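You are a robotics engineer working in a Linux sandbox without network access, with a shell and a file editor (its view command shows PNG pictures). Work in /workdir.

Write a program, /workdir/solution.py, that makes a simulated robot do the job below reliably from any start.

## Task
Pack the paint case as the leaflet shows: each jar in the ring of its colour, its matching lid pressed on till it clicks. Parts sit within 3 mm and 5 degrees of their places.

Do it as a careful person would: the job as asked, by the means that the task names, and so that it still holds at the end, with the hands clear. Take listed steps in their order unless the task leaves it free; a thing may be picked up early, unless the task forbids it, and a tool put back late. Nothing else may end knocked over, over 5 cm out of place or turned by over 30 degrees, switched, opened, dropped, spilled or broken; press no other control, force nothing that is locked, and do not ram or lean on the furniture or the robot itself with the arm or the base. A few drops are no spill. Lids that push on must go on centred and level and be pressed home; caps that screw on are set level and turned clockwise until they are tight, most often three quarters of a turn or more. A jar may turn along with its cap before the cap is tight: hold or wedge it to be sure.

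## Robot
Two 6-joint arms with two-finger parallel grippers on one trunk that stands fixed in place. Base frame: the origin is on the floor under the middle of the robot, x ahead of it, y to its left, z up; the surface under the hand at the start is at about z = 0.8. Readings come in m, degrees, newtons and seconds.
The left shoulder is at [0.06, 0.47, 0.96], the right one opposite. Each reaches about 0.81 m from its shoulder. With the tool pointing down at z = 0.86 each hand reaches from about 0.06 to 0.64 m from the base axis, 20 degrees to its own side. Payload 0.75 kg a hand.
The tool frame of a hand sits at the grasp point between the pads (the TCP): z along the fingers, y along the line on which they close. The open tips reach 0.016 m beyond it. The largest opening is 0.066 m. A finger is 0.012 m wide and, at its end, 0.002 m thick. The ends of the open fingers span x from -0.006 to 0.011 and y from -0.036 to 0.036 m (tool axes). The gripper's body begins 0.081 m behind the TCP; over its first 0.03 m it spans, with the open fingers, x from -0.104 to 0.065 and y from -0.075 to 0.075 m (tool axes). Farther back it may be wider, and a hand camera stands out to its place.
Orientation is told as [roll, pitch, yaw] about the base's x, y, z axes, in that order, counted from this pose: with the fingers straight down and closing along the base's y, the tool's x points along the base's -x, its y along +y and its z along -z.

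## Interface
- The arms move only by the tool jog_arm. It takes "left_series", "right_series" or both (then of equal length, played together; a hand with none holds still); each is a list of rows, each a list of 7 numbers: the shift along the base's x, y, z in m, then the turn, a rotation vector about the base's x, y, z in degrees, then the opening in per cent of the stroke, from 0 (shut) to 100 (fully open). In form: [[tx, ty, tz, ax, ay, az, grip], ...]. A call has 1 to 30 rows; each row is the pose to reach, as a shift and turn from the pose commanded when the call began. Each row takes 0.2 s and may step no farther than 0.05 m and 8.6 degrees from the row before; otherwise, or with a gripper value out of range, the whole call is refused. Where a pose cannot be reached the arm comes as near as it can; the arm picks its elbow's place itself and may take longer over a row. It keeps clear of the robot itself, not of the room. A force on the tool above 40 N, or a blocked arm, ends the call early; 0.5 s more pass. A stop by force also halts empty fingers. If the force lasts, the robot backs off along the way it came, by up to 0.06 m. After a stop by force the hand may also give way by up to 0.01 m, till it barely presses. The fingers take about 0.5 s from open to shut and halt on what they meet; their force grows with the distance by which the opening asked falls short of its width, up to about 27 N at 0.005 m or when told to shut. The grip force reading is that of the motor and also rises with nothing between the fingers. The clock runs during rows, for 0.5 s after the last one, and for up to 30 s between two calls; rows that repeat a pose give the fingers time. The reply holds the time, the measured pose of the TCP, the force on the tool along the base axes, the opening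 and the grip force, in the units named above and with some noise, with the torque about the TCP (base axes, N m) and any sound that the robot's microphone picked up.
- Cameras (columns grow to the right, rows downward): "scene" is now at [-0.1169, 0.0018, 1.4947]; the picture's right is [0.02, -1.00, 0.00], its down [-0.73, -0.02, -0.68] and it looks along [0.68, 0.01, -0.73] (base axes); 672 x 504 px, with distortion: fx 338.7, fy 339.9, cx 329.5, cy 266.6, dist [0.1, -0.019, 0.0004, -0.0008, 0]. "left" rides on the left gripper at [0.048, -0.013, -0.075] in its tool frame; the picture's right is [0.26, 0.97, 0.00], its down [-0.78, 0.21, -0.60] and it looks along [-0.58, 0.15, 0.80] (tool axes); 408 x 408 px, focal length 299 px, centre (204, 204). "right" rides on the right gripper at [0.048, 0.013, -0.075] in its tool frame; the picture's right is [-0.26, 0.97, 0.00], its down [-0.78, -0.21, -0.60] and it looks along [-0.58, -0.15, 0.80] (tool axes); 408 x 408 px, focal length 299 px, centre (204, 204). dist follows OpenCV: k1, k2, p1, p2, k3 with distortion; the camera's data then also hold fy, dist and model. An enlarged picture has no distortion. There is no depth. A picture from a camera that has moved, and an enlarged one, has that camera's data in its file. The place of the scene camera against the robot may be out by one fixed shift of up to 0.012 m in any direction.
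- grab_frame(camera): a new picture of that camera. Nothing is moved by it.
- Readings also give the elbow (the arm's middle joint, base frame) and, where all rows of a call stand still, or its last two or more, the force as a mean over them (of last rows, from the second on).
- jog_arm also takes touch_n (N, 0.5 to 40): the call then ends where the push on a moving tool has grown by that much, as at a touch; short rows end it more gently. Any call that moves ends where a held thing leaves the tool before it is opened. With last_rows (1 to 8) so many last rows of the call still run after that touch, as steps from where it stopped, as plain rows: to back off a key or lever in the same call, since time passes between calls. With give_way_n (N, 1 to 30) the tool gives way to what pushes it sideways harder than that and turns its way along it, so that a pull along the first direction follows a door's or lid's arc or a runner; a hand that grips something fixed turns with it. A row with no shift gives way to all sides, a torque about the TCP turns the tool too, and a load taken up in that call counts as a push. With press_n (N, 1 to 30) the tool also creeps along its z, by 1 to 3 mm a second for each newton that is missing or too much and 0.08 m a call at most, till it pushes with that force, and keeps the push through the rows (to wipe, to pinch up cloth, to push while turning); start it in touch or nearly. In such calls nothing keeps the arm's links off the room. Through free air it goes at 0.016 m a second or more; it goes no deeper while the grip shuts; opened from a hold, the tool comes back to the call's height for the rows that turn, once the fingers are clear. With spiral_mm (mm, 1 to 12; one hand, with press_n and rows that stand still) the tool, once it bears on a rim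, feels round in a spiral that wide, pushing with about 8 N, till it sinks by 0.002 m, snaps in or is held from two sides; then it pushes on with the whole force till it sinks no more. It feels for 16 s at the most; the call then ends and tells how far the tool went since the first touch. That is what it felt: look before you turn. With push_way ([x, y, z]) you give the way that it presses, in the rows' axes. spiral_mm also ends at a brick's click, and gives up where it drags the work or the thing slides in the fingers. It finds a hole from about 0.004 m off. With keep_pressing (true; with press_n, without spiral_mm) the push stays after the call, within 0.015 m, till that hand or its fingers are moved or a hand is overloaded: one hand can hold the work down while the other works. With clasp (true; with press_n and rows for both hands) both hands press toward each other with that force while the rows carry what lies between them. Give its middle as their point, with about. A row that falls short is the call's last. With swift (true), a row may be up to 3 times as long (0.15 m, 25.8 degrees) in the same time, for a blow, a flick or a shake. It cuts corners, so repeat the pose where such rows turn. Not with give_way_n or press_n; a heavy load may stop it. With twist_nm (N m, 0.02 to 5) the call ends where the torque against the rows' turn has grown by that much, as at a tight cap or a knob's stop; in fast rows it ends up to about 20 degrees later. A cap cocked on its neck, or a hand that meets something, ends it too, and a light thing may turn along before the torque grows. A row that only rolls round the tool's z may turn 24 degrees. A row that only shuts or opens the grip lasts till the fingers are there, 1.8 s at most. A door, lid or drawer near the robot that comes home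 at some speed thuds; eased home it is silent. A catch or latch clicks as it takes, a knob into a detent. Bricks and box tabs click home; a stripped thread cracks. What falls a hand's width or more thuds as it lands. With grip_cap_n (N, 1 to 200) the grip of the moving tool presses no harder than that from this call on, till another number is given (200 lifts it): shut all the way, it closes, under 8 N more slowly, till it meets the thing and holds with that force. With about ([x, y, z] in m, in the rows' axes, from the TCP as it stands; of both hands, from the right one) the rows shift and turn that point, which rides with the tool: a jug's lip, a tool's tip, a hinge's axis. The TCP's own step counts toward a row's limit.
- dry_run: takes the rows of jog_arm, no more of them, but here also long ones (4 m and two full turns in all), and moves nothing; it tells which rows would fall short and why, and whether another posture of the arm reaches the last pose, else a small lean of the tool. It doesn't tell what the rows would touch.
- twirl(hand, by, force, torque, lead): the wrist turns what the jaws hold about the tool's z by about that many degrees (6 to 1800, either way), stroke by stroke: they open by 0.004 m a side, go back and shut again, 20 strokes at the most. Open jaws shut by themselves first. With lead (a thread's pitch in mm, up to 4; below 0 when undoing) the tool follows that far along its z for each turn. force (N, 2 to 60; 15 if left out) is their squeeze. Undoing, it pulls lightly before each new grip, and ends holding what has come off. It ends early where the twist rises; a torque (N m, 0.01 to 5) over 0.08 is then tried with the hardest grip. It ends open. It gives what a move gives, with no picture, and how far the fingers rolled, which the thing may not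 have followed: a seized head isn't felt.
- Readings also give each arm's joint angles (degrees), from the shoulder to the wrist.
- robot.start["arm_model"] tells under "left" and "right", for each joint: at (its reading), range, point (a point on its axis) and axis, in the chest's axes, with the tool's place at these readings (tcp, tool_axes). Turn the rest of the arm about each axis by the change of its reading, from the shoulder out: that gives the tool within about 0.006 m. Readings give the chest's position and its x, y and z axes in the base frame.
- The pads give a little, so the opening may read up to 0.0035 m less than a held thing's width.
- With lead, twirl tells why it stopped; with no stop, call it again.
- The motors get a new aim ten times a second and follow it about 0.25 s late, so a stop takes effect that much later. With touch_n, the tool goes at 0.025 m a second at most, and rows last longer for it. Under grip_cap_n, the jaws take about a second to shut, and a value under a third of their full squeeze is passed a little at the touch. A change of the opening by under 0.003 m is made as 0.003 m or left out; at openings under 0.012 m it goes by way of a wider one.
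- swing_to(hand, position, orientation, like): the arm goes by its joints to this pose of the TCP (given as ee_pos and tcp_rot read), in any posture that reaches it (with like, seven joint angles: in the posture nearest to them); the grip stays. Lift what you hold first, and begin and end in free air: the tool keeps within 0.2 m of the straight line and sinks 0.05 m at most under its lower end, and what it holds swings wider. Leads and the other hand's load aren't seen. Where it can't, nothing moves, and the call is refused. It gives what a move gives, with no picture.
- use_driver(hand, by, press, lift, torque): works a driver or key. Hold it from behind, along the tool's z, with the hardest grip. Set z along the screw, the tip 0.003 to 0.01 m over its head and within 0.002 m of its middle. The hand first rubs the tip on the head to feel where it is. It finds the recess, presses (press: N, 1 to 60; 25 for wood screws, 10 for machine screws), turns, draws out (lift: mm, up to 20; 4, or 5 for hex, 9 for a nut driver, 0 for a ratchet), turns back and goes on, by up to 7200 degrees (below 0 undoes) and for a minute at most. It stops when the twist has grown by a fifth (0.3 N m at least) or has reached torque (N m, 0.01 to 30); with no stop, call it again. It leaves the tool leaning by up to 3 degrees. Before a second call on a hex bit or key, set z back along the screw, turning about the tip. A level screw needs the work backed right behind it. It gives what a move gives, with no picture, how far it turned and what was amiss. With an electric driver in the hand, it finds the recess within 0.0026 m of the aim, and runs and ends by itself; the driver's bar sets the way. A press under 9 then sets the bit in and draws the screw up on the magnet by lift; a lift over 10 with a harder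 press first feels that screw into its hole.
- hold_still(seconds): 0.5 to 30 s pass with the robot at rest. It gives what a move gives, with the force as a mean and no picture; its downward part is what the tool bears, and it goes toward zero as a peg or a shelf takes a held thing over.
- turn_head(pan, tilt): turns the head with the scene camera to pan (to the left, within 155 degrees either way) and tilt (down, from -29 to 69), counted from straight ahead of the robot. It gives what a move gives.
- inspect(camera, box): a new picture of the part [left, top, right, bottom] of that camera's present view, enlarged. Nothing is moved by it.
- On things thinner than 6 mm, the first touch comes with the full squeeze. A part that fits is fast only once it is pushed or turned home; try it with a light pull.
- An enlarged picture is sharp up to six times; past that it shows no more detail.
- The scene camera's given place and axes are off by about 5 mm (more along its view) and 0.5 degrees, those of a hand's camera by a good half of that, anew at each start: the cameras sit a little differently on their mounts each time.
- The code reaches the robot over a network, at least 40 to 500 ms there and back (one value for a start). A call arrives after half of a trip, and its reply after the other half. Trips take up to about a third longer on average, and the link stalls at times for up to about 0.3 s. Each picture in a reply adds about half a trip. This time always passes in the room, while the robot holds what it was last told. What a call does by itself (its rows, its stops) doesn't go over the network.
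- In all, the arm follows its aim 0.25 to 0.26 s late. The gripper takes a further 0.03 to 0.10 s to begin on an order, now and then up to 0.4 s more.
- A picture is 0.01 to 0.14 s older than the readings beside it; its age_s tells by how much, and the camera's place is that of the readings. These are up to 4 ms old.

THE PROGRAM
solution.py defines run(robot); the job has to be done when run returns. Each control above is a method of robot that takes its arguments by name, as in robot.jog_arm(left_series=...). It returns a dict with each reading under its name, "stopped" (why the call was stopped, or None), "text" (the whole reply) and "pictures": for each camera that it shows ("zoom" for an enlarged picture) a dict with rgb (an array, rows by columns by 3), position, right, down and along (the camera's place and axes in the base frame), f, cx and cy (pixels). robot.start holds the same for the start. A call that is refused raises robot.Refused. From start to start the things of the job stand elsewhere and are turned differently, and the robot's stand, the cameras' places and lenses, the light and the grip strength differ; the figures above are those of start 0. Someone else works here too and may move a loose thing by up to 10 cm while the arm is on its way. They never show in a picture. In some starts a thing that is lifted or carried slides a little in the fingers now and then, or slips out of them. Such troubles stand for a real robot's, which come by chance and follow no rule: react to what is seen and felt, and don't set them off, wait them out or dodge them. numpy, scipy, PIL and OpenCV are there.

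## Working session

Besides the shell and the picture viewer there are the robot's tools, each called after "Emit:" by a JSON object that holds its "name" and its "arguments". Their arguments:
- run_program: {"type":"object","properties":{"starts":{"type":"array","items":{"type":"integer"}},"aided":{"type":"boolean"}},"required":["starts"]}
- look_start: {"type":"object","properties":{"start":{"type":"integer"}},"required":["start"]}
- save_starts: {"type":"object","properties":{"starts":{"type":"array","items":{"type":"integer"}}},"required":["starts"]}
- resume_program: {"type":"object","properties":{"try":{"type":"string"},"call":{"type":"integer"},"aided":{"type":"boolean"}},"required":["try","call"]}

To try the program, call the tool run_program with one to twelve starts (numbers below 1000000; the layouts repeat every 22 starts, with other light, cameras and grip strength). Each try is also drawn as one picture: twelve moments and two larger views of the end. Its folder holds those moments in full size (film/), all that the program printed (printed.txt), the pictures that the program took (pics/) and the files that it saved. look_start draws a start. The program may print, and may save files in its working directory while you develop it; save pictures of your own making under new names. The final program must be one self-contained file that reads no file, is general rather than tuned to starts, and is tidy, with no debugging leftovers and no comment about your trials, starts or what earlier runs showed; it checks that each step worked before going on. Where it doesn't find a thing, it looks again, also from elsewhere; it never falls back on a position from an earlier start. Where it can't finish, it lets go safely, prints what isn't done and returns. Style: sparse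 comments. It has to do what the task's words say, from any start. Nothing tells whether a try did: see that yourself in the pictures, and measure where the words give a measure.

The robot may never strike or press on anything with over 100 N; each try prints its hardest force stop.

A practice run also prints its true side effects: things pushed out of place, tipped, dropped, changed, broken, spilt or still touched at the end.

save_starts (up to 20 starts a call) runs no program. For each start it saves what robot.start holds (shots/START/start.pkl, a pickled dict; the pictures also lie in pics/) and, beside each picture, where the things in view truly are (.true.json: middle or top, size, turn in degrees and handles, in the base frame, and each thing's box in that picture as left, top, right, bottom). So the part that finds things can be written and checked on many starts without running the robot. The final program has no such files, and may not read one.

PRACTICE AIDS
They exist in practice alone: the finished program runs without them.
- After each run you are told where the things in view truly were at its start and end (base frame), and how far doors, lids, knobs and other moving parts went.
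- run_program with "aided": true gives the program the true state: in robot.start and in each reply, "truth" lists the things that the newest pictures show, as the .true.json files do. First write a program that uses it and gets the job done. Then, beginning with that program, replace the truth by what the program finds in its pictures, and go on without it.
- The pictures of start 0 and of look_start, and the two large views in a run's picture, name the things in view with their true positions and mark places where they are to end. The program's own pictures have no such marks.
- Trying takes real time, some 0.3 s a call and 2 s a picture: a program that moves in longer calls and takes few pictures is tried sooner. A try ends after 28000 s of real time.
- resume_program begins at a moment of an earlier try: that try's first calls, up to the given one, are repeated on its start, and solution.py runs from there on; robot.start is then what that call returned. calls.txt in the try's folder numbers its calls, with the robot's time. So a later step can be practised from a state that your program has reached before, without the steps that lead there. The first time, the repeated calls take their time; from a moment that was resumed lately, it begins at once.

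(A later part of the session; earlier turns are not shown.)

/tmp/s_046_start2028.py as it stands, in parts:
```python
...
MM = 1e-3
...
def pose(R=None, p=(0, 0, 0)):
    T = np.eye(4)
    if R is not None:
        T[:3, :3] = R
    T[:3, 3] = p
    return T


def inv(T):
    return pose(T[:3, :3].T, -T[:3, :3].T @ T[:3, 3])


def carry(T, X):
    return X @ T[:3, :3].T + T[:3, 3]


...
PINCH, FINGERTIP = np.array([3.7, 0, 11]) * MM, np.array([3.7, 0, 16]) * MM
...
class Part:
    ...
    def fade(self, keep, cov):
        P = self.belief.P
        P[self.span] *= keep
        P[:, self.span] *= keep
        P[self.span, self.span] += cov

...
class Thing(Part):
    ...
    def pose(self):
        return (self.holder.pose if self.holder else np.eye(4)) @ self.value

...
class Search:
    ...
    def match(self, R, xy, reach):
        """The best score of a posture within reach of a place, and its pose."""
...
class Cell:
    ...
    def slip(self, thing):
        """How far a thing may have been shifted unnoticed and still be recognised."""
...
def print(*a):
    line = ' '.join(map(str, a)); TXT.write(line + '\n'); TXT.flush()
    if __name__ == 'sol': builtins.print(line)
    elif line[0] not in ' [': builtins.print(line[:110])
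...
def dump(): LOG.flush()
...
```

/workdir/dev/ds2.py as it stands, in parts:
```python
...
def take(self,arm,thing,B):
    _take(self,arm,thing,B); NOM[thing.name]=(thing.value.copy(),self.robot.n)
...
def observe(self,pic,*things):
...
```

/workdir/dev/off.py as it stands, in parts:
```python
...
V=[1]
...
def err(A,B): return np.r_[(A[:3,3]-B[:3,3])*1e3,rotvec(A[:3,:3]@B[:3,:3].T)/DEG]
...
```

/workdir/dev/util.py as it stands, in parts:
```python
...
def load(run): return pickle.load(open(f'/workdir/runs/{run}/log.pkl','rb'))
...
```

```bash
cd /workdir/dev && cat > hb0.py <<'E'
"""labels for the held dataset"""
from off import *
V[0]=0; LOGS=[]; lib.trace=lambda cell,pic,thing,sight,T,d,S,share,there:LOGS.append(share)
SW=[]
lib.note=lambda cell,what,thing,arm,*a: SW.append(a[0][0][0]/max(a[0][0][1],.01))
for f in sys.argv[1:]:
    o,items=pickle.load(open(f,'rb')); p=o.p
    for it in items:
        t=p.things[it['name']]; it['label']={}; LOGS.clear(); SW.clear()
        for k in (2,1,0):
            pic=o.pic(it['pics'][k],it['width']/MM); arm=pic.arm
            if k==2: p.take(arm,t,arm.pose@it['value'])
            t.fade(1,p.slip(t)*.01); p.observe(pic,t); it['label'][k]=t.value.copy()
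        v=it['label'][2]; arm.load=t.holder=None; t.known=False
        print(f[-8:-4],f"{t.name:13s}",it['pics'][0],'y %.2f'%(carry(v,t.shape.middle)[1]*1e3),'roll %.1f'%np.degrees(v[1,2]),'pinch',carry(inv(v),PINCH)*1e3,'lean %.0f'%np.degrees(np.arctan2(v[0,2],-v[2,2])),'slid',err(v,it['label'][0])[[0,2,4]],'share',np.array(LOGS[::-1]),'merit',np.array(SW[::-1]),flush=True)
    pickle.dump((pickle.load(open(f,'rb'))[0],items),open(f+'.lab','wb'))
E
export OMP_NUM_THREADS=1 OPENBLAS_NUM_THREADS=1
python3 hb0.py held3/056_start205?.pkl > /tmp/a.txt 2>&1 & python3 hb0.py held3/056_start206?.pkl > /tmp/b.txt 2>&1; wait; cat /tmp/a.txt /tmp/b.txt > /tmp/lab.txt; grep lid /tmp/lab.txt | tr -s ' ' | awk '{print}' | cut -c1-170; python3 - <<'E'
import re,numpy as np,collections
D=collections.defaultdict(list)
for l in open('/tmp/lab.txt'):
    m=re.match(r'\d+ (\D+?) +\d+ y (\S+) roll (\S+) pinch \[(.*?)\].*merit \[(.*?)\]',l)
    D[m[1].split()[-1]].append([float(m[4].split()[1]),float(m[3]),*map(float,m[5].split())])
np.set_printoptions(precision=2,suppress=True)
for k,v in D.items(): v=np.array(v); print(k,len(v),'y',np.percentile(v[:,0],[0,10,50,90,100]),'roll',np.percentile(v[:,1],[0,10,50,90,100]),'merit',np.percentile(v[:,2:],[0,10,50,90]))
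E
```

```text
2055 pale divider 39 y -0.40 roll 0.3 pinch [-24.81 0.16 26.27] lean -0 slid [0.24 0.64 0.4 ] share [0.88 0.84 0.76] merit [0.85 0.73 0.63]
2055 dark divider 71 y -0.11 roll 0.1 pinch [-33.1 0.11 26.06] lean -0 slid [0.1 0.07 0.02] share [0.77 0.89 0.88] merit [0.79 0.86 0.86]
2055 muller 107 y -0.32 roll -0.0 pinch [ 1. 0.33 55.04] lean 0 slid [-0.1 -0.33 -0.28] share [0.62 0.85 0.87] merit [0.61 0.74 0.76]
2055 bottle 143 y 0.31 roll -0.6 pinch [ 0.95 -0.01 72.62] lean 1 slid [-0.24 -0.44 -0.55] share [0.71 0.82 0.81] merit [0.61 0.69 0.68]
2055 cup 172 y -0.33 roll 0.2 pinch [ 0.68 0.26 47.56] lean 0 slid [ 0.08 -0.17 0.01] share [0.82 0.84 0.85] merit [0.65 0.61 0.63]
2055 soap 201 y -0.26 roll 0.1 pinch [ 0.18 0.22 46.85] lean -0 slid [ 0.09 -0.32 0.12] share [0.92 0.89 0.88] merit [0.88 0.89 0.88]
2055 red jar 236 y 0.30 roll -0.4 pinch [-0.07 -0.27 26.95] lean -15 slid [-0.01 -0.04 -0.03] share [0.71 0.83 0.81] merit [0.64 0.61 0.6 ]
2055 yellow jar 262 y 0.19 roll -0.1 pinch [-1.24 -0.17 25.78] lean -8 slid [0.2 0.03 0.19] share [0.65 0.88 0.89] merit [0.59 0.77 0.75]
2055 green jar 287 y 0.28 roll -0.8 pinch [-1. -0.22 26.57] lean 0 slid [ 0.08 -0.02 0.12] share [0.8 0.87 0.9 ] merit [0.75 0.8 0.7 ]
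2055 black jar 313 y 0.22 roll -0.2 pinch [-0.49 -0.2 27.31] lean -8 slid [0.13 0.03 0.17] share [0.68 0.87 0.91] merit [0.56 0.66 0.69]
2055 blue jar 339 y 0.14 roll -0.4 pinch [ 0.02 -0.1 27.6 ] lean 0 slid [0.19 0.03 0.25] share [0.79 0.88 0.95] merit [0.75 0.72 0.78]
2055 white jar 365 y 0.17 roll -0.3 pinch [-0.81 -0.15 26.51] lean -0 slid [ 0.16 -0. 0.27] share [0.68 0.82 0.83] merit [0.63 0.69 0.68]
2055 yellow lid 390 y 0.16 roll 0.4 pinch [-0.6 -0.17 7.39] lean -8 slid [-0.02 -0.2 -0.07] share [0.73 0.79 0.79] merit [0.51 0.68 0.75]
2055 red lid 430 y 0.07 roll 0.2 pinch [ 0.65 -0.07 6.94] lean -16 slid [ 0.07 -0. -0.5 ] share [0.75 0.77 0.77] merit [0.67 0.73 0.65]
2055 green lid 471 y 0.13 roll -0.3 pinch [-0.53 -0.12 6.55] lean -0 slid [ 0.02 -0.21 0.06] share [0.69 0.69 0.74] merit [0.68 0.62 0.6 ]
2055 black lid 509 y 0.07 roll 0.6 pinch [ 0.16 -0.08 6.36] lean -8 slid [ 0.11 -0.31 -0.09] share [0.68 0.81 0.82] merit [0.52 0.53 0.51]
2055 blue lid 549 y -0.03 roll -0.4 pinch [-0.25 0.04 7.15] lean 4 slid [ 0.56 -0.39 1.17] share [0.6 0.72 0.73] merit [0.66 0.64 0.58]
2055 white lid 588 y 0.06 roll -0.9 pinch [-1.1 -0. 9.41] lean 5 slid [-0.13 -0.13 -0.46] share [0.68 0.72 0.72] merit [0.67 0.59 0.56]
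2056 pale divider 42 y 0.46 roll 0.5 pinch [-25.6 -0.6 24.56] lean 0 slid [0.14 0.09 0.14] share [0.74 0.93 0.85] merit [0.55 0.92 0.83]
2056 dark divider 75 y 0.31 roll -0.0 pinch [-33.2 -0.31 26.89] lean -1 slid [0.26 0.79 0.35] share [0.78 0.86 0.87] merit [0.77 0.76 0.79]
2056 muller 111 y -0.05 roll 0.3 pinch [ 0.29 -0.07 57.84] lean 0 slid [ 0.12 -0.33 -0.11] share [0.72 0.78 0.8 ] merit [0.62 0.67 0.69]
2056 bottle 154 y 0.47 roll -0.6 pinch [-0.58 -0.14 73.87] lean 0 slid [-0.08 -0.21 -0.14] share [0.74 0.89 0.9 ] merit [0.69 0.75 0.75]
2056 cup 184 y -0.15 roll 0.7 pinch [-0.76 -0.08 46.77] lean 0 slid [-0.04 -0.09 -0.09] share [0.68 0.78 0.79] merit [0.53 0.55 0.54]
2056 soap 224 y 0.11 roll 0.2 pinch [-0.25 -0.16 44.83] lean -0 slid [ 0.04 -0.17 0.12] share [0.9 0.88 0.87] merit [0.86 0.88 0.87]
2056 red jar 259 y -0.03 roll -0.1 pinch [-0.53 0.04 27.32] lean -24 slid [-0.03 0.42 -0.23] share [0.61 0.73 0.73] merit [0.53 0.57 0.58]
2056 yellow jar 290 y -0.16 roll 0.0 pinch [-0.44 0.16 27.09] lean -8 slid [0.08 0.03 0.03] share [0.66 0.9 0.88] merit [0.61 0.8 0.79]
2056 blue jar 315 y -0.05 roll -0.3 pinch [-0.58 0.07 26.53] lean -0 slid [-0.1 -0.03 -0.15] share [0.79 0.82 0.88] merit [0.75 0.73 0.65]
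2056 green jar 341 y -0.09 roll -0.2 pinch [-0.31 0.11 27.61] lean 0 slid [ 0.2 -0.02 0.25] share [0.78 0.89 0.91] merit [0.74 0.76 0.68]
2056 white jar 366 y -0.10 roll -0.2 pinch [-0.14 0.11 26.95] lean 0 slid [-0.15 -0.1 -0.17] share [0.63 0.83 0.83] merit [0.57 0.67 0.61]
2056 black jar 391 y -0.11 roll -0.1 pinch [ 0.71 0.12 28.53] lean -16 slid [0.38 0.16 0.25] share [0.71 0.8 0.78] merit [0.58 0.57 0.54]
2056 red lid 417 y -0.14 roll -0.5 pinch [-0.49 0.15 6.77] lean -24 slid [ 0.12 -0.18 0.32] share [0.82 0.83 0.8 ] merit [0.78 0.8 0.76]
2056 yellow lid 458 y -0.13 roll 0.3 pinch [-0.92 0.11 8.64] lean -9 slid [-0.02 -0.18 -0.18] share [0.73 0.75 0.75] merit [0.63 0.64 0.68]
2056 blue lid 496 y -0.18 roll 0.4 pinch [-0.12 0.17 7.42] lean -1 slid [ 0.16 -0.19 0.42] share [0.68 0.78 0.81] merit [0.67 0.61 0.68]
2056 white lid 533 y -0.18 roll -0.0 pinch [0.54 0.18 7.76] lean -0 slid [-0.08 -0.14 -0.22] share [0.73 0.77 0.8 ] merit [0.7 0.6 0.61]
2056 green lid 570 y -0.17 roll 0.4 pinch [0.12 0.15 9.02] lean 0 slid [ 0.05 -0.16 -0.15] share [0.69 0.7 0.7 ] merit [0.68 0.6 0.6 ]
2056 black lid 609 y -0.04 roll 0.1 pinch [-1.16 0.04 8.14] lean -16 slid [ 0.04 -0.06 0.18] share [0.91 0.79 0.82] merit [0.82 0.52 0.52]
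2057 pale divider 53 y 0.12 roll 0.3 pinch [-24.82 -0.38 27.3 ] lean -0 slid [0.15 0.31 0.14] share [0.83 0.89 0.85] merit [0.83 0.89 0.83]
2057 dark divider 85 y 0.60 roll 0.4 pinch [-32.66 -0.65 25.55] lean -0 slid [0.04 0.5 0.02] share [0.7 0.86 0.86] merit [0.7 0.84 0.8 ]
2057 bottle 174 y 0.62 roll -0.5 pinch [ 1.95 -0.31 75.12] lean -8 slid [-0.28 0.08 -0.14] share [0.7 0.76 0.76] merit [0.61 0.65 0.64]
2057 soap 291 y 0.21 roll 0.1 pinch [ 0.51 -0.25 46.41] lean -0 slid [ 0.12 -0.26 0.09] share [0.84 0.9 0.91] merit [0.86 0.9 0.91]
2057 yellow jar 330 y 0.03 roll 0.1 pinch [-0.1 -0.04 28.28] lean -8 slid [0.11 0.05 0.12] share [0.78 0.76 0.83] merit [0.72 0.59 0.68]
2057 black jar 356 y 0.01 roll 0.3 pinch [-0.48 -0.03 26.36] lean -7 slid [0.25 0.07 0.4 ] share [0.74 0.76 0.77] merit [0.62 0.56 0.5 ]
2057 white jar 381 y 0.07 roll 0.3 pinch [-2.34 -0.08 25.18] lean 0 slid [ 0.11 -0.07 0.12] share [0.75 0.81 0.84] merit [0.69 0.73 0.69]
2057 green jar 406 y -0.00 roll 0.3 pinch [-0.22 -0.02 27.16] lean -8 slid [0.08 0.05 0.17] share [0.69 0.75 0.81] merit [0.61 0.57 0.65]
2057 blue jar 431 y 0.04 roll -0.1 pinch [-2.51 -0.04 24.92] lean 1 slid [ 0.06 -0.05 0.05] share [0.82 0.84 0.89] merit [0.77 0.76 0.72]
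2057 red jar 493 y -0.01 roll 0.0 pinch [-0.97 0. 31.7 ] lean 40 slid [ 0.08 -0.1 -0.03] share [0.8 0.87 0.86] merit [0.77 0.73 0.67]
2057 red lid 520 y -0.02 roll 0.6 pinch [ 0.36 -0.01 8.2 ] lean -17 slid [ 0.03 -0.28 -0.15] share [0.72 0.8 0.74] merit [0.69 0.76 0.67]
2057 yellow lid 557 y 0.05 roll 2.1 pinch [-0.97 -0.11 7.85] lean 14 slid [-0.07 -0.12 -0.19] share [0.69 0.67 0.66] merit [0.63 0.51 0.51]
2057 black lid 594 y 0.04 roll 1.2 pinch [-1.11 -0.07 7.54] lean -9 slid [-0.02 -0.24 -0.01] share [0.7 0.72 0.75] merit [0.65 0.48 0.5 ]
2057 white lid 631 y -0.02 roll -0.6 pinch [-0.95 0.04 8.63] lean -8 slid [-0.07 -0.14 -0.25] share [0.89 0.77 0.8 ] merit [0.72 0.5 0.52]
2057 blue lid 670 y 0.04 roll 0.1 pinch [-2.34 -0.05 6.82] lean 0 slid [0.15 0.1 0.46] share [0.67 0.76 0.79] merit [0.64 0.69 0.66]
2057 green lid 707 y 0.05 roll 0.5 pinch [-1.85 -0.06 6.66] lean -0 slid [ 0.07 -0.01 0.18] share [0.74 0.6 0.65] merit [0.72 0.55 0.55]
2058 pale divider 43 y 0.43 roll 0.4 pinch [-23.88 -0.58 23.67] lean 0 slid [0.17 0.31 0.18] share [0.89 0.84 0.92] merit [0.89 0.79 0.86]
2058 dark divider 75 y 0.48 roll -0.0 pinch [-33.03 -0.54 24.6 ] lean -0 slid [0.26 0.72 0.31] share [0.75 0.88 0.87] merit [0.74 0.83 0.8 ]
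2058 muller 111 y 0.28 roll -0.3 pinch [ 0.94 -0.15 58.27] lean 1 slid [-0.03 -0.37 -0.27] share [0.84 0.77 0.72] merit [0.72 0.67 0.63]
2058 bottle 157 y 0.03 roll 0.3 pinch [ 0.32 -0.17 72.94] lean 0 slid [-0.04 -0.33 -0.18] share [0.67 0.87 0.86] merit [0.58 0.74 0.71]
2058 cup 185 y 0.07 roll 0.1 pinch [-0.18 -0.11 46.98] lean 1 slid [ 0. -0.04 -0.03] share [0.78 0.79 0.78] merit [0.57 0.51 0.48]
2058 soap 219 y 0.14 roll 0.2 pinch [-0.84 -0.21 45.69] lean 0 slid [ 0.03 -0.16 0.06] share [0.9 0.91 0.89] merit [0.87 0.91 0.89]
2058 red jar 259 y -0.06 roll -0.2 pinch [ 1.52 0.09 27.25] lean -15 slid [-0.06 0.03 -0.1 ] share [0.7 0.81 0.8 ] merit [0.63 0.66 0.61]
2058 yellow jar 286 y -0.09 roll 0.2 pinch [ 0.55 0.08 26.04] lean -8 slid [0.07 0.02 0.09] share [0.74 0.88 0.9 ] merit [0.69 0.74 0.8 ]
2058 white jar 312 y -0.01 roll -0.2 pinch [-0.66 0.03 26.11] lean 0 slid [ 0.12 -0.02 0.06] share [0.69 0.86 0.87] merit [0.62 0.73 0.64]
2058 black jar 337 y 0.08 roll -0.7 pinch [-1.06 -0.04 26.01] lean -15 slid [-0.07 0.04 -0.03] share [0.71 0.85 0.83] merit [0.57 0.62 0.55]
2058 blue jar 362 y -0.11 roll -0.1 pinch [-0.54 0.12 31.84] lean -0 slid [0.28 0.81 0.07] share [0.84 0.94 0.93] merit [0.79 0.73 0.76]
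2058 green jar 388 y -0.12 roll 0.2 pinch [-1.73 0.11 26.55] lean 0 slid [ 0.1 -0.01 0.14] share [0.8 0.9 0.93] merit [0.74 0.78 0.8 ]
2058 red lid 413 y -0.15 roll 0.5 pinch [-0.37 0.14 6.47] lean -16 slid [ 0.16 -0.21 -0.08] share [0.83 0.79 0.79] merit [0.78 0.73 0.66]
2058 yellow lid 475 y -0.03 roll 0.5 pinch [0.32 0.03 7.41] lean -8 slid [-0.07 -0.21 -0.35] share [0.68 0.82 0.83] merit [0.56 0.73 0.77]
2058 white lid 513 y -0.09 roll 0.2 pinch [0.02 0.08 8.24] lean -1 slid [ 0.04 -0.2 0.08] share [0.71 0.8 0.81] merit [0.67 0.61 0.64]
2058 black lid 550 y -0.08 roll 0.2 pinch [-0.07 0.08 6.77] lean -7 slid [-0.05 -0.31 -1.19] share [0.76 0.86 0.86] merit [0.61 0.54 0.53]
2058 blue lid 591 y -0.26 roll -1.5 pinch [-0.35 0.32 8.63] lean 4 slid [-0.31 0.12 -4.96] share [0.71 0.76 0.75] merit [0.7 0.67 0.61]
2058 green lid 628 y -0.13 roll -0.6 pinch [0.56 0.15 8.59] lean 5 slid [-0.55 0.52 -5.37] share [0.7 0.64 0.69] merit [0.68 0.54 0.56]
2059 pale divider 62 y -0.28 roll -0.2 pinch [-25.52 0.19 27.93] lean 0 slid [-0.05 0.12 -0.16] share [0.74 0.82 0.81] merit [0.6 0.64 0.61]
2059 muller 127 y -0.10 roll -0.5 pinch [-0.7 0.28 60.08] lean 16 slid [ 0.05 -0.02 0.17] share [0.81 0.86 0.85] merit [0.72 0.74 0.76]
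2059 bottle 157 y 0.58 roll -1.1 pinch [ 0.23 0.01 73.34] lean 0 slid [-0.18 -0.16 -0.2 ] share [0.74 0.93 0.94] merit [0.66 0.78 0.82]
2059 cup 187 y -0.02 roll -0.3 pinch [-0.98 0.11 48.17] lean 8 slid [-0.03 -0.09 -0.08] share [0.64 0.87 0.88] merit [0.45 0.7 0.72]
2059 soap 215 y -0.22 roll 0.3 pinch [-1.38 0.12 47.51] lean 7 slid [ 0.11 -0.13 0.17] share [0.82 0.88 0.89] merit [0.78 0.88 0.89]
2059 red jar 250 y -0.26 roll -0.3 pinch [-0.68 0.29 28.49] lean -31 slid [ 0.23 0.98 -0.61] share [0.61 0.7 0.71] merit [0.47 0.57 0.56]
2059 white jar 297 y -0.25 roll -0.9 pinch [ 0.43 0.32 27.37] lean -15 slid [ 0.12 0.18 -0.53] share [0.51 0.51 0.54] merit [0.38 0.36 0.32]
2059 blue jar 322 y -0.23 roll -0.3 pinch [ 1.28 0.25 29.13] lean -16 slid [0.05 0.02 0.06] share [0.43 0.7 0.72] merit [0.35 0.54 0.51]
2059 black jar 348 y -0.20 roll -0.5 pinch [-0.64 0.24 26.73] lean -24 slid [ 0.32 -0.13 0.31] share [0.68 0.7 0.72] merit [0.54 0.46 0.46]
2059 yellow jar 413 y -0.45 roll -0.1 pinch [-0.64 0.46 28.2 ] lean 40 slid [0.36 0.17 0.44] share [0.74 0.84 0.84] merit [0.69 0.69 0.67]
2059 green jar 480 y -0.42 roll -0.2 pinch [-0.2 0.43 27.77] lean 41 slid [ 0.25 -0.02 0.17] share [0.63 0.79 0.8 ] merit [0.57 0.69 0.72]
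2059 yellow lid 505 y -0.44 roll 0.1 pinch [0.72 0.43 6.84] lean -24 slid [ 0.06 -0.45 -0.46] share [0.75 0.71 0.74] merit [0.58 0.65 0.7 ]
2059 red lid 551 y -0.19 roll -0.3 pinch [0.7 0.19 7.79] lean -32 slid [-0.02 -0.01 -0.44] share [0.78 0.77 0.82] merit [0.76 0.74 0.77]
2059 white lid 591 y -0.44 roll -0.2 pinch [0.13 0.45 8.54] lean -16 slid [-0.11 -0.13 -0.28] share [0.84 0.66 0.64] merit [0.72 0.47 0.44]
2059 blue lid 629 y -0.17 roll -0.6 pinch [-1.95 0.18 6.95] lean -16 slid [ 0.02 -0.19 0.05] share [0.75 0.72 0.66] merit [0.72 0.67 0.6 ]
2059 black lid 669 y -0.47 roll 1.8 pinch [-1.63 0.42 7.88] lean 20 slid [ 0.04 -0.15 1.19] share [0.86 0.8 0.86] merit [0.74 0.46 0.49]
2059 green lid 708 y -0.34 roll 0.2 pinch [-0.92 0.34 7.52] lean -0 slid [-0.05 0.04 -0.15] share [0.66 0.57 0.66] merit [0.64 0.53 0.56]
2060 pale divider 47 y -0.19 roll -0.2 pinch [-24.06 0.16 27.41] lean -0 slid [-0.01 0.08 -0.01] share [0.86 0.9 0.89] merit [0.72 0.86 0.83]
2060 dark divider 85 y -0.14 roll -0.1 pinch [-32.02 0.07 25.8 ] lean -0 slid [ 0.05 -0.55 -0. ] share [0.88 0.9 0.9 ] merit [0.88 0.85 0.84]
2060 muller 120 y -0.59 roll 0.7 pinch [-0.68 0.32 57.91] lean 0 slid [ 0.07 -0.03 -0.02] share [0.75 0.88 0.87] merit [0.65 0.76 0.74]
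2060 bottle 162 y -0.15 roll 0.2 pinch [ 0.45 0.04 73.83] lean 0 slid [-0.05 -0.24 -0.18] share [0.77 0.92 0.91] merit [0.71 0.79 0.8 ]
2060 cup 197 y -0.15 roll -0.1 pinch [ 0.98 0.16 48.32] lean 0 slid [ 0.03 -0.05 0. ] share [0.88 0.88 0.84] merit [0.66 0.65 0.59]
2060 soap 226 y -0.16 roll 0.0 pinch [ 1.31 0.15 47.13] lean -0 slid [-0.02 -0.01 0.07] share [0.92 0.88 0.89] merit [0.91 0.88 0.89]
2060 white jar 261 y 0.33 roll -0.2 pinch [ 0.73 -0.32 27.5 ] lean -16 slid [ 0.15 -0.16 0.01] share [0.5 0.71 0.68] merit [0.35 0.56 0.51]
2060 green jar 286 y 0.15 roll -0.3 pinch [ 0.7 -0.13 26.57] lean -8 slid [0.12 0.11 0.22] share [0.61 0.83 0.82] merit [0.54 0.68 0.67]
2060 black jar 312 y 0.14 roll -0.2 pinch [ 1.07 -0.12 26.84] lean -32 slid [ 0.47 -0.26 0.44] share [0.72 0.74 0.69] merit [0.53 0.51 0.46]
2060 yellow jar 348 y 0.22 roll 0.1 pinch [-0.26 -0.23 28.01] lean -24 slid [ 0.37 -0.12 0.35] share [0.61 0.7 0.7 ] merit [0.51 0.56 0.59]
2060 red jar 373 y 0.14 roll -0.3 pinch [ 0.12 -0.1 30.44] lean -40 slid [ 0.61 -0.29 0.97] share [0.69 0.7 0.69] merit [0.56 0.51 0.5 ]
2060 blue jar 399 y 0.17 roll -0.3 pinch [-0.54 -0.15 26.84] lean -16 slid [ 0.19 -0.08 0.2 ] share [0.64 0.81 0.75] merit [0.53 0.65 0.57]
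2060 white lid 424 y 0.08 roll 0.6 pinch [ 0.41 -0.09 7.79] lean -16 slid [ 0.11 -0.09 0.29] share [0.75 0.76 0.75] merit [0.66 0.57 0.55]
2060 green lid 463 y 0.07 roll 0.3 pinch [ 0.01 -0.08 7.84] lean -8 slid [ 0.02 -0.25 -0.26] share [0.74 0.71 0.74] merit [0.71 0.67 0.67]
2060 black lid 504 y 0.31 roll -0.7 pinch [ 1.11 -0.25 10.33] lean -32 slid [-0.11 -0.08 -0.63] share [0.68 0.79 0.78] merit [0.44 0.5 0.51]
2060 yellow lid 542 y 0.15 roll -0.1 pinch [ 0.39 -0.15 8.18] lean -24 slid [ 0.13 -0.06 0.39] share [0.93 0.77 0.77] merit [0.9 0.7 0.69]
2060 red lid 588 y -0.22 roll 0.6 pinch [ 3.2 0.18 12.68] lean -33 slid [ 0.03 -0.13 -0.19] share [0.8 0.81 0.73] merit [0.77 0.74 0.71]
2060 blue lid 629 y 0.04 roll 0.5 pinch [ 0.9 -0.05 6.69] lean -20 slid [ 0.05 -0.05 -0.01] share [0.84 0.79] merit [0. 0.79 0.75]
2061 pale divider 48 y -0.02 roll 0.3 pinch [-26.05 -0. 26.61] lean -23 slid [0.21 0.36 0.27] share [0.68 0.56 0.55] merit [0.57 0.39 0.36]
2061 dark divider 88 y -0.12 roll 0.3 pinch [-35.16 0.01 27.11] lean -26 slid [0.78 0.31 1.02] share [0.62 0.85 0.84] merit [0.56 0.81 0.79]
2061 muller 144 y -0.15 roll -0.5 pinch [-2.32 0.34 58.92] lean -41 slid [-0.37 0.2 -0.11] share [0.63 0.55 0.67] merit [0.58 0.41 0.51]
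2061 cup 221 y -0.12 roll -0.2 pinch [-0.3 0.2 47.5] lean -24 slid [ 0.12 -0.13 0.11] share [0.72 0.67 0.72] merit [0.55 0.45 0.42]
2061 soap 254 y -0.07 roll 0.1 pinch [ 1.92 0.02 47.7 ] lean -16 slid [-0.06 -0.27 -0.32] share [0.9 0.93 0.9 ] merit [0.85 0.9 0.87]
2061 muller 304 y -0.02 roll -0.7 pinch [-0.08 0.28 58.42] lean -38 slid [ 0.05 -0.12 0.01] share [0.66 0.71 0.69] merit [0.55 0.59 0.58]
2061 muller 342 y -0.00 roll -0.4 pinch [-0.65 0.15 58.82] lean -39 slid [-0.1 0.17 -0.04] share [0.65 0.71 0.66] merit [0.52 0.58 0.54]
2061 muller 383 y -0.32 roll 0.4 pinch [ 0.03 0.18 55.56] lean -38 slid [-0.17 0.36 -0.22] share [0.67 0.67 0.66] merit [0.53 0.55 0.55]
2061 red jar 416 y -0.18 roll -0.3 pinch [-1.1 0.19 25.69] lean -24 slid [0.04 0.05 0.19] share [0.51 0.62 0.68] merit [0.39 0.48 0.53]
2061 yellow jar 441 y -0.26 roll -0.1 pinch [ 0.09 0.26 27.63] lean -16 slid [ 0.31 -0.09 0.41] share [0.52 0.74 0.75] merit [0.42 0.64 0.63]
2061 black jar 466 y -0.13 roll -0.6 pinch [-1.11 0.17 26.54] lean -16 slid [ 0.1 -0.03 0.33] share [0.57 0.77 0.81] merit [0.46 0.55 0.56]
2061 white jar 491 y -0.20 roll -0.3 pinch [-1.2 0.21 25.36] lean -8 slid [ 0.23 -0.32 0.2 ] share [0.57 0.68 0.69] merit [0.43 0.5 0.52]
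2061 blue jar 515 y -0.32 roll 0.2 pinch [-0.32 0.31 26.84] lean -7 slid [0.04 0.06 0.09] share [0.6 0.78 0.83] merit [0.51 0.62 0.65]
2061 green jar 540 y -0.23 roll -0.4 pinch [ 0.66 0.26 27.75] lean -8 slid [0.17 0.11 0.24] share [0.74 0.75 0.82] merit [0.67 0.6 0.62]
2061 red lid 565 y -0.19 roll -0.5 pinch [-0.56 0.2 7.56] lean -24 slid [-0.11 0.04 -0.19] share [0.76 0.8 0.83] merit [0.73 0.74 0.77]
2061 yellow lid 601 y -0.29 roll 0.5 pinch [0.31 0.28 8.12] lean -16 slid [0.1 0.02 0.49] share [0.84 0.73 0.74] merit [0.82 0.69 0.66]
2061 black lid 642 y -0.19 roll -0.2 pinch [-0.16 0.2 7.62] lean -15 slid [-0.21 -0.11 -0.93] share [0.63 0.77 0.81] merit [0.49 0.54 0.53]
2061 white lid 681 y -0.12 roll 1.1 pinch [-0.45 0.08 8.4 ] lean -3 slid [-0.56 0.67 -5.42] share [0.65 0.67 0.65] merit [0.44 0.44 0.43]
2061 blue lid 717 y -0.27 roll -3.6 pinch [-0.46 0.42 8.72] lean 15 slid [ 0. -0.16 0.13] share [0.83 0.78 0.77] merit [0.83 0.67 0.57]
2061 green lid 755 y -0.25 roll 0.3 pinch [-1.18 0.24 8.14] lean -1 slid [0.07 0.02 0.19] share [0.66 0.66 0.66] merit [0.65 0.6 0.54]
2063 pale divider 49 y -0.69 roll 0.1 pinch [-24.64 0.47 26.85] lean -0 slid [0.3 0.26 0.26] share [0.76 0.74 0.74] merit [0.65 0.59 0.6 ]
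2063 dark divider 81 y -0.61 roll -0.4 pinch [-34.43 0.73 28.51] lean -0 slid [0.15 0.03 0.23] share [0.73 0.91 0.91] merit [0.74 0.83 0.81]
2063 muller 116 y -0.32 roll -0.2 pinch [ 0.73 0.38 53.24] lean -15 slid [-1.31 -3.22 -1.08] share [0.69 0.64 0.68] merit [0.63 0.54 0.59]
2063 bottle 146 y -0.14 roll -0.5 pinch [ 1.04 0.41 76. ] lean -8 slid [-0.49 0.04 -0.37] share [0.62 0.74 0.74] merit [0.51 0.66 0.63]
2063 cup 186 y -0.40 roll -0.1 pinch [ 0.03 0.43 46.46] lean -8 slid [-0.15 -0.08 -0.22] share [0.57 0.71 0.66] merit [0.38 0.43 0.41]
2063 soap 215 y -0.57 roll 0.6 pinch [-1.04 0.39 47.26] lean -0 slid [ 0.17 -0.43 0.12] share [0.9 0.85 0.87] merit [0.83 0.86 0.87]
2063 red jar 249 y -0.10 roll -0.4 pinch [ 1.26 0.13 29.81] lean -8 slid [0.43 2.56 0.08] share [0.66 0.85 0.9 ] merit [0.58 0.64 0.77]
2063 yellow jar 275 y -0.13 roll -0.3 pinch [ 0.32 0.15 26.95] lean 0 slid [ 0.1 -0.09 0.1 ] share [0.82 0.86 0.86] merit [0.77 0.74 0.66]
2063 black jar 300 y -0.14 roll 0.2 pinch [ 0.15 0.13 26.22] lean 1 slid [0.1 0. 0.14] share [0.84 0.86 0.9 ] merit [0.76 0.62 0.63]
2063 white jar 326 y -0.07 roll -0.3 pinch [ 0.54 0.09 26.27] lean 0 slid [ 0.07 -0.01 0.15] share [0.77 0.81 0.82] merit [0.7 0.71 0.73]
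2063 blue jar 351 y -0.11 roll -0.4 pinch [-0.4 0.14 26.6 ] lean 1 slid [0.04 0.09 0.04] share [0.78 0.82 0.87] merit [0.7 0.68 0.73]
2063 green jar 416 y 0.46 roll -1.7 pinch [ 0.06 -0.34 26.95] lean 37 slid [0.08 0.13 0.1 ] share [0.82 0.82 0.83] merit [0.76 0.75 0.75]
2063 red lid 442 y -0.20 roll 1.0 pinch [-0.25 0.17 8.3 ] lean -8 slid [-0.2 0.13 -0.76] share [0.74 0.76 0.72] merit [0.72 0.67 0.61]
2063 green lid 497 y -0.20 roll 0.3 pinch [-0.3 0.19 7.62] lean -8 slid [-0.05 -0.01 -0.17] share [0.72 0.7 0.68] merit [0.69 0.63 0.58]
2063 yellow lid 536 y -0.11 roll -1.7 pinch [0.17 0.15 7.71] lean 22 slid [ 0.01 -0.07 -0. ] share [0.91 0.83 0.83] merit [0.81 0.77 0.83]
2063 black lid 572 y -0.09 roll -0.3 pinch [0.2 0.1 6.92] lean -0 slid [-0.02 -0.05 -0.11] share [0.76 0.75 0.77] merit [0.73 0.47 0.48]
2063 white lid 610 y -0.10 roll -0.8 pinch [-1.59 0.11 6.46] lean 0 slid [-0.01 -0.22 0.02] share [0.62 0.76 0.76] merit [0.5 0.64 0.61]
2063 blue lid 647 y -0.19 roll 1.2 pinch [0.48 0.17 7.5 ] lean 14 slid [ 0.15 -0.17 0.68] share [0.68 0.85 0.85] merit [0.69 0.77 0.68]
2065 pale divider 51 y 0.39 roll 0.5 pinch [-24.7 -0.7 27.45] lean -0 slid [0.11 1.34 0.19] share [0.85 0.91 0.92] merit [0.86 0.92 0.91]
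2065 dark divider 97 y 0.47 roll -0.1 pinch [-32.85 -0.51 28.55] lean -1 slid [0.16 0.18 0.07] share [0.77 0.88 0.88] merit [0.74 0.84 0.84]
2065 muller 222 y 0.16 roll 0.8 pinch [ 2.2 -0.18 38.19] lean 46 slid [0.8 0.6 1.01] share [0.71 0.76 0.75] merit [0.48 0.68 0.68]
2065 bottle 252 y 0.73 roll 0.1 pinch [ 0.5 -0.77 74.49] lean -8 slid [-0.1 0.09 0.09] share [0.73 0.8 0.74] merit [0.62 0.65 0.6 ]
2065 cup 287 y 0.32 roll 0.5 pinch [-1.01 -0.48 46.97] lean 0 slid [-0.01 -0.11 -0.03] share [0.85 0.87 0.87] merit [0.66 0.67 0.64]
2065 soap 329 y 0.47 roll 0.4 pinch [-0.85 -0.61 47.45] lean -0 slid [ 0.11 -0.31 0.12] share [0.9 0.86 0.87] merit [0.88 0.86 0.87]
2065 red jar 396 y 0.59 roll -0.1 pinch [ 1.45 -0.57 29.5 ] lean -16 slid [ 0.08 -0.06 0.03] share [0.66 0.63 0.63] merit [0.57 0.52 0.52]
2065 yellow jar 422 y 0.04 roll -0.3 pinch [ 1.09 -0.02 25.88] lean -40 slid [ 0.24 -0.14 0.39] share [0.62 0.61 0.62] merit [0.45 0.43 0.43]
2065 white jar 447 y 0.10 roll 0.1 pinch [ 0.1 -0.1 26.3] lean -32 slid [ 0.17 -0.11 0.13] share [0.53 0.64 0.61] merit [0.34 0.4 0.34]
2065 green jar 473 y -0.03 roll -0.2 pinch [-0.16 0.05 27.88] lean -23 slid [0.04 0.12 0.12] share [0.48 0.66 0.7 ] merit [0.32 0.46 0.47]
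2065 blue jar 498 y -0.05 roll -0.3 pinch [-0.44 0.07 27.36] lean -32 slid [ 0.18 -0.07 0.19] share [0.67 0.73 0.73] merit [0.47 0.56 0.54]
2065 black jar 562 y 0.46 roll 0.2 pinch [-0.53 -0.5 31.26] lean 41 slid [0.14 0.04 0.15] share [0.73 0.88 0.86] merit [0.43 0.57 0.51]
2065 white lid 590 y -0.06 roll -0.3 pinch [-0.31 0.07 7.8 ] lean -31 slid [ 0.06 -0.05 -0.63] share [0.81 0.63 0.66] merit [0.64 0.45 0.47]
2065 yellow lid 629 y 0.05 roll -0.1 pinch [ 1.28 -0.04 10.88] lean -39 slid [ 1.93 1.94 -1.6 ] share [0.87 0.81 0.82] merit [0.81 0.77 0.77]
2065 red lid 735 y 0.44 roll -0.2 pinch [ 0.11 -0.43 8.61] lean -24 slid [0.1 0.01 0.02] share [0.81 0.73 0.69] merit [0.78 0.68 0.68]
2065 green lid 773 y -0.04 roll 0.1 pinch [0.16 0.04 8.56] lean -24 slid [-0.01 -0.07 -0.2 ] share [0.57 0.71 0.71] merit [0.47 0.64 0.65]
2065 blue lid 811 y 1.63 roll 1.0 pinch [-2.64 -1.71 12.5 ] lean -29 slid [ 2.32 3.37 -4.55] share [0.65 0.6 0.68] merit [0.65 0.57 0.57]
2065 blue jar 867 y 0.86 roll -1.0 pinch [ 4.24 -0.58 39.03] lean -14 slid [ 0.04 -0.2 -0.01] share [0.63 0.72 0.73] merit [0.53 0.56 0.55]
2065 blue jar 904 y -0.99 roll 0.3 pinch [-0.47 0.87 48.79] lean 14 slid [-1.49 5.74 0.45] share [0.67 0.51 0.44] merit [0.46 0.37 0.36]
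2065 blue lid 1126 y -0.95 roll -0.4 pinch [-5.3 1.06 12.4 ] lean -38 slid [ 0.1 -0.51 -0.19] share [0.6 0.74 0.78] merit [0.42 0.71 0.75]
2065 blue lid 1159 y -0.11 roll -0.1 pinch [1.34 0.11 7.09] lean -39 slid [0. 0. 0.] share [] merit [0. 0. 0.]
2065 black lid 1250 y -0.02 roll -0.3 pinch [0.86 0.03 8.26] lean -39 slid [-0.11 -0. -1.54] share [0.88 0.88 0.81] merit [0.79 0.59 0.54]
2066 pale divider 43 y -0.55 roll -0.2 pinch [-24.67 0.44 27.96] lean 0 slid [-0.13 -0.1 -0.19] share [0.82 0.82 0.84] merit [0.73 0.77 0.73]
2066 dark divider 76 y -0.18 roll -0.1 pinch [-34.25 0.28 26.01] lean 0 slid [-0. -0.49 -0.18] share [0.81 0.93 0.92] merit [0.78 0.83 0.8 ]
2066 muller 111 y -0.37 roll -0.3 pinch [ 1.43 0.45 55.67] lean 0 slid [ 0.03 -0.26 -0.16] share [0.79 0.86 0.85] merit [0.69 0.74 0.73]
2066 bottle 141 y -0.32 roll 0.0 pinch [-0.09 0.31 74.39] lean 0 slid [0.03 0.08 0.05] share [0.76 0.89 0.89] merit [0.68 0.73 0.77]
2066 cup 176 y -0.44 roll 0.1 pinch [ 0.44 0.42 45.26] lean 0 slid [ 0.04 -0.04 0.02] share [0.78 0.79 0.84] merit [0.62 0.54 0.6 ]
2066 soap 206 y -0.48 roll 0.3 pinch [-0.33 0.39 47.9 ] lean -0 slid [ 0.05 -0.18 0.1 ] share [0.89 0.88 0.89] merit [0.86 0.88 0.89]
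2066 yellow jar 269 y 0.30 roll -0.6 pinch [-1.83 -0.26 25.98] lean -15 slid [ 0.32 -0.09 0.67] share [0.61 0.72 0.76] merit [0.55 0.6 0.58]
2066 white jar 299 y 0.19 roll 0.3 pinch [-0.56 -0.21 25.42] lean -8 slid [ 0.12 -0.03 0.29] share [0.62 0.75 0.76] merit [0.53 0.58 0.65]
2066 black jar 325 y 0.29 roll -0.2 pinch [-0.17 -0.28 25.43] lean -23 slid [-0.01 0.08 -0.05] share [0.52 0.76 0.72] merit [0.34 0.54 0.49]
2066 blue jar 350 y 0.20 roll -0.1 pinch [-0.48 -0.19 26.85] lean -7 slid [0.03 0.33 0.18] share [0.6 0.85 0.91] merit [0.53 0.71 0.67]
2066 red jar 375 y 0.18 roll -0.1 pinch [-0.16 -0.18 26.33] lean -24 slid [ 0.21 -0.1 0.1 ] share [0.6 0.71 0.72] merit [0.51 0.56 0.57]
2066 green jar 402 y 0.12 roll -0.5 pinch [-0.27 -0.08 26.99] lean 0 slid [0.11 0.05 0.18] share [0.79 0.89 0.92] merit [0.74 0.76 0.77]
2066 yellow lid 427 y 0.02 roll 0.2 pinch [ 1.16 -0.02 7.03] lean -16 slid [ 0.19 -0.29 0.22] share [0.88 0.76 0.76] merit [0.86 0.71 0.62]
2066 white lid 472 y 0.09 roll -0.1 pinch [-0.01 -0.09 8.2 ] lean -9 slid [ 0.08 -0.16 0.01] share [0.64 0.81 0.87] merit [0.59 0.64 0.65]
2066 black lid 511 y 0.09 roll -0.2 pinch [-0.34 -0.08 8.05] lean -25 slid [0.15 0.04 0.43] share [0.9 0.85 0.88] merit [0.75 0.57 0.57]
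2066 blue lid 554 y 0.07 roll 0.4 pinch [-0.71 -0.08 6.78] lean -8 slid [-0.03 -0.05 -0.1 ] share [0.68 0.83 0.85] merit [0.61 0.76 0.7 ]
2066 red lid 592 y 0.05 roll 0.8 pinch [-1.24 -0.05 6.96] lean -24 slid [ 0.04 -0.19 -0.23] share [0.77 0.82 0.8 ] merit [0.75 0.78 0.76]
2066 green lid 633 y 0.05 roll -0.1 pinch [-1.19 -0.04 6.9 ] lean -0 slid [ 0.06 -0.24 0.06] share [0.69 0.66 0.67] merit [0.67 0.54 0.51]
2067 pale divider 50 y -0.14 roll -0.1 pinch [-24.17 0.02 27.12] lean -0 slid [0.1 0.54 0.03] share [0.77 0.8 0.81] merit [0.73 0.68 0.72]
2067 dark divider 81 y -0.17 roll -0.5 pinch [-33.18 0.26 28.43] lean -1 slid [0.12 0.11 0.19] share [0.64 0.93 0.89] merit [0.66 0.86 0.82]
2067 muller 117 y -0.81 roll 1.3 pinch [ 0.63 0.3 58.18] lean -16 slid [ 0.1 -0.2 -0.15] share [0.66 0.76 0.75] merit [0.6 0.67 0.65]
2067 bottle 147 y 0.05 roll 0.2 pinch [ 0.65 -0.14 74.27] lean -8 slid [-0.27 -0.12 -0.35] share [0.66 0.81 0.8 ] merit [0.54 0.67 0.67]
2067 cup 192 y 0.04 roll -0.3 pinch [-0.09 0.08 47.55] lean -8 slid [-0.02 -0.03 -0.05] share [0.59 0.75 0.74] merit [0.42 0.44 0.45]
2067 soap 222 y 0.09 roll -0.3 pinch [-0.17 -0.01 48.23] lean 16 slid [ 0.43 -0.17 0.34] share [0.88 0.88 0.89] merit [0.88 0.88 0.9 ]
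2067 soap 263 y -0.47 roll 1.4 pinch [ 0.45 0.02 47.72] lean -0 slid [-0.01 -0.01 -0.05] share [0.89 0.86 0.9 ] merit [0.89 0.86 0.9 ]
2067 red jar 292 y 0.10 roll -0.5 pinch [-0.12 -0.07 26.73] lean -8 slid [0.12 0.11 0.19] share [0.66 0.83 0.85] merit [0.6 0.64 0.74]
2067 white jar 318 y 0.23 roll -0.4 pinch [ 0.93 -0.2 27.22] lean 0 slid [ 0.22 -0.02 0.2 ] share [0.63 0.8 0.82] merit [0.57 0.62 0.63]
2067 green jar 343 y 0.13 roll -0.0 pinch [-0.59 -0.13 26.36] lean 1 slid [-0.12 -0.01 -0.16] share [0.83 0.83 0.85] merit [0.77 0.7 0.62]
2067 yellow jar 368 y 0.02 roll -0.2 pinch [-0.68 -0.01 25.03] lean 1 slid [ 0.23 -0.04 0.26] share [0.79 0.81 0.82] merit [0.76 0.7 0.7 ]
2067 blue jar 393 y 0.02 roll 0.1 pinch [-0.06 -0.03 26.31] lean 0 slid [0.12 0.11 0.2 ] share [0.76 0.86 0.91] merit [0.71 0.74 0.69]
2067 black jar 419 y 0.08 roll -0.2 pinch [-0.76 -0.07 26.77] lean 1 slid [-0.33 0.08 -0.39] share [0.79 0.84 0.94] merit [0.72 0.61 0.67]
2067 red lid 448 y 0.18 roll -0.8 pinch [ 0.61 -0.15 7.97] lean -1 slid [0.25 0.3 0.76] share [0.7 0.77 0.73] merit [0.66 0.72 0.65]
2067 green lid 487 y 0.10 roll 0.5 pinch [-0.38 -0.09 6. ] lean -1 slid [ 0.03 -0.05 0.12] share [0.61 0.69 0.61] merit [0.6 0.6 0.54]
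2067 white lid 530 y 0.05 roll 0.1 pinch [ 0.56 -0.06 8.59] lean -8 slid [-0.1 -0.09 -0.4 ] share [0.86 0.7 0.76] merit [0.72 0.52 0.54]
2067 blue lid 569 y 0.10 roll 0.4 pinch [-0.56 -0.11 7.75] lean 0 slid [0.16 0.16 0.7 ] share [0.65 0.77 0.73] merit [0.63 0.65 0.61]
2067 yellow lid 606 y 0.08 roll 0.3 pinch [ 0.56 -0.09 7.63] lean -1 slid [ 0.24 -0.13 0.77] share [0.81 0.71 0.71] merit [0.79 0.61 0.59]
2067 black lid 646 y -0.02 roll -0.4 pinch [1.29 0.02 7.38] lean 5 slid [ 0.42 -0.39 -0.07] share [0.66 0.7 0.67] merit [0.67 0.45 0.44]
divider 21 y [-0.7  -0.6   0.02  0.44  0.73] roll [-0.5 -0.2  0.   0.4  0.5] merit [0.36 0.6  0.79 0.86]
muller 13 y [-0.18 -0.13  0.28  0.37  0.45] roll [-0.7  -0.5  -0.2   0.78  1.3 ] merit [0.41 0.53 0.63 0.74]
bottle 10 y [-0.77 -0.36 -0.07  0.32  0.41] roll [-1.1  -0.65 -0.25  0.21  0.3 ] merit [0.51 0.6  0.68 0.78]
cup 10 y [-0.48 -0.15  0.14  0.42  0.43] roll [-0.3  -0.3   0.    0.52  0.7 ] merit [0.38 0.42 0.55 0.66]
soap 12 y [-0.61 -0.25  0.02  0.37  0.39] roll [-0.3   0.01  0.2   0.58  1.4 ] merit [0.78 0.86 0.88 0.9 ]
jar 68 y [-0.58 -0.26 -0.02  0.26  0.87] roll [-1.7  -0.53 -0.2   0.2   0.3 ] merit [0.32 0.46 0.62 0.76]
lid 68 y [-1.71 -0.11  0.04  0.29  1.06] roll [-3.6  -0.63  0.1   0.86  2.1 ] merit [0.   0.49 0.65 0.77]
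```

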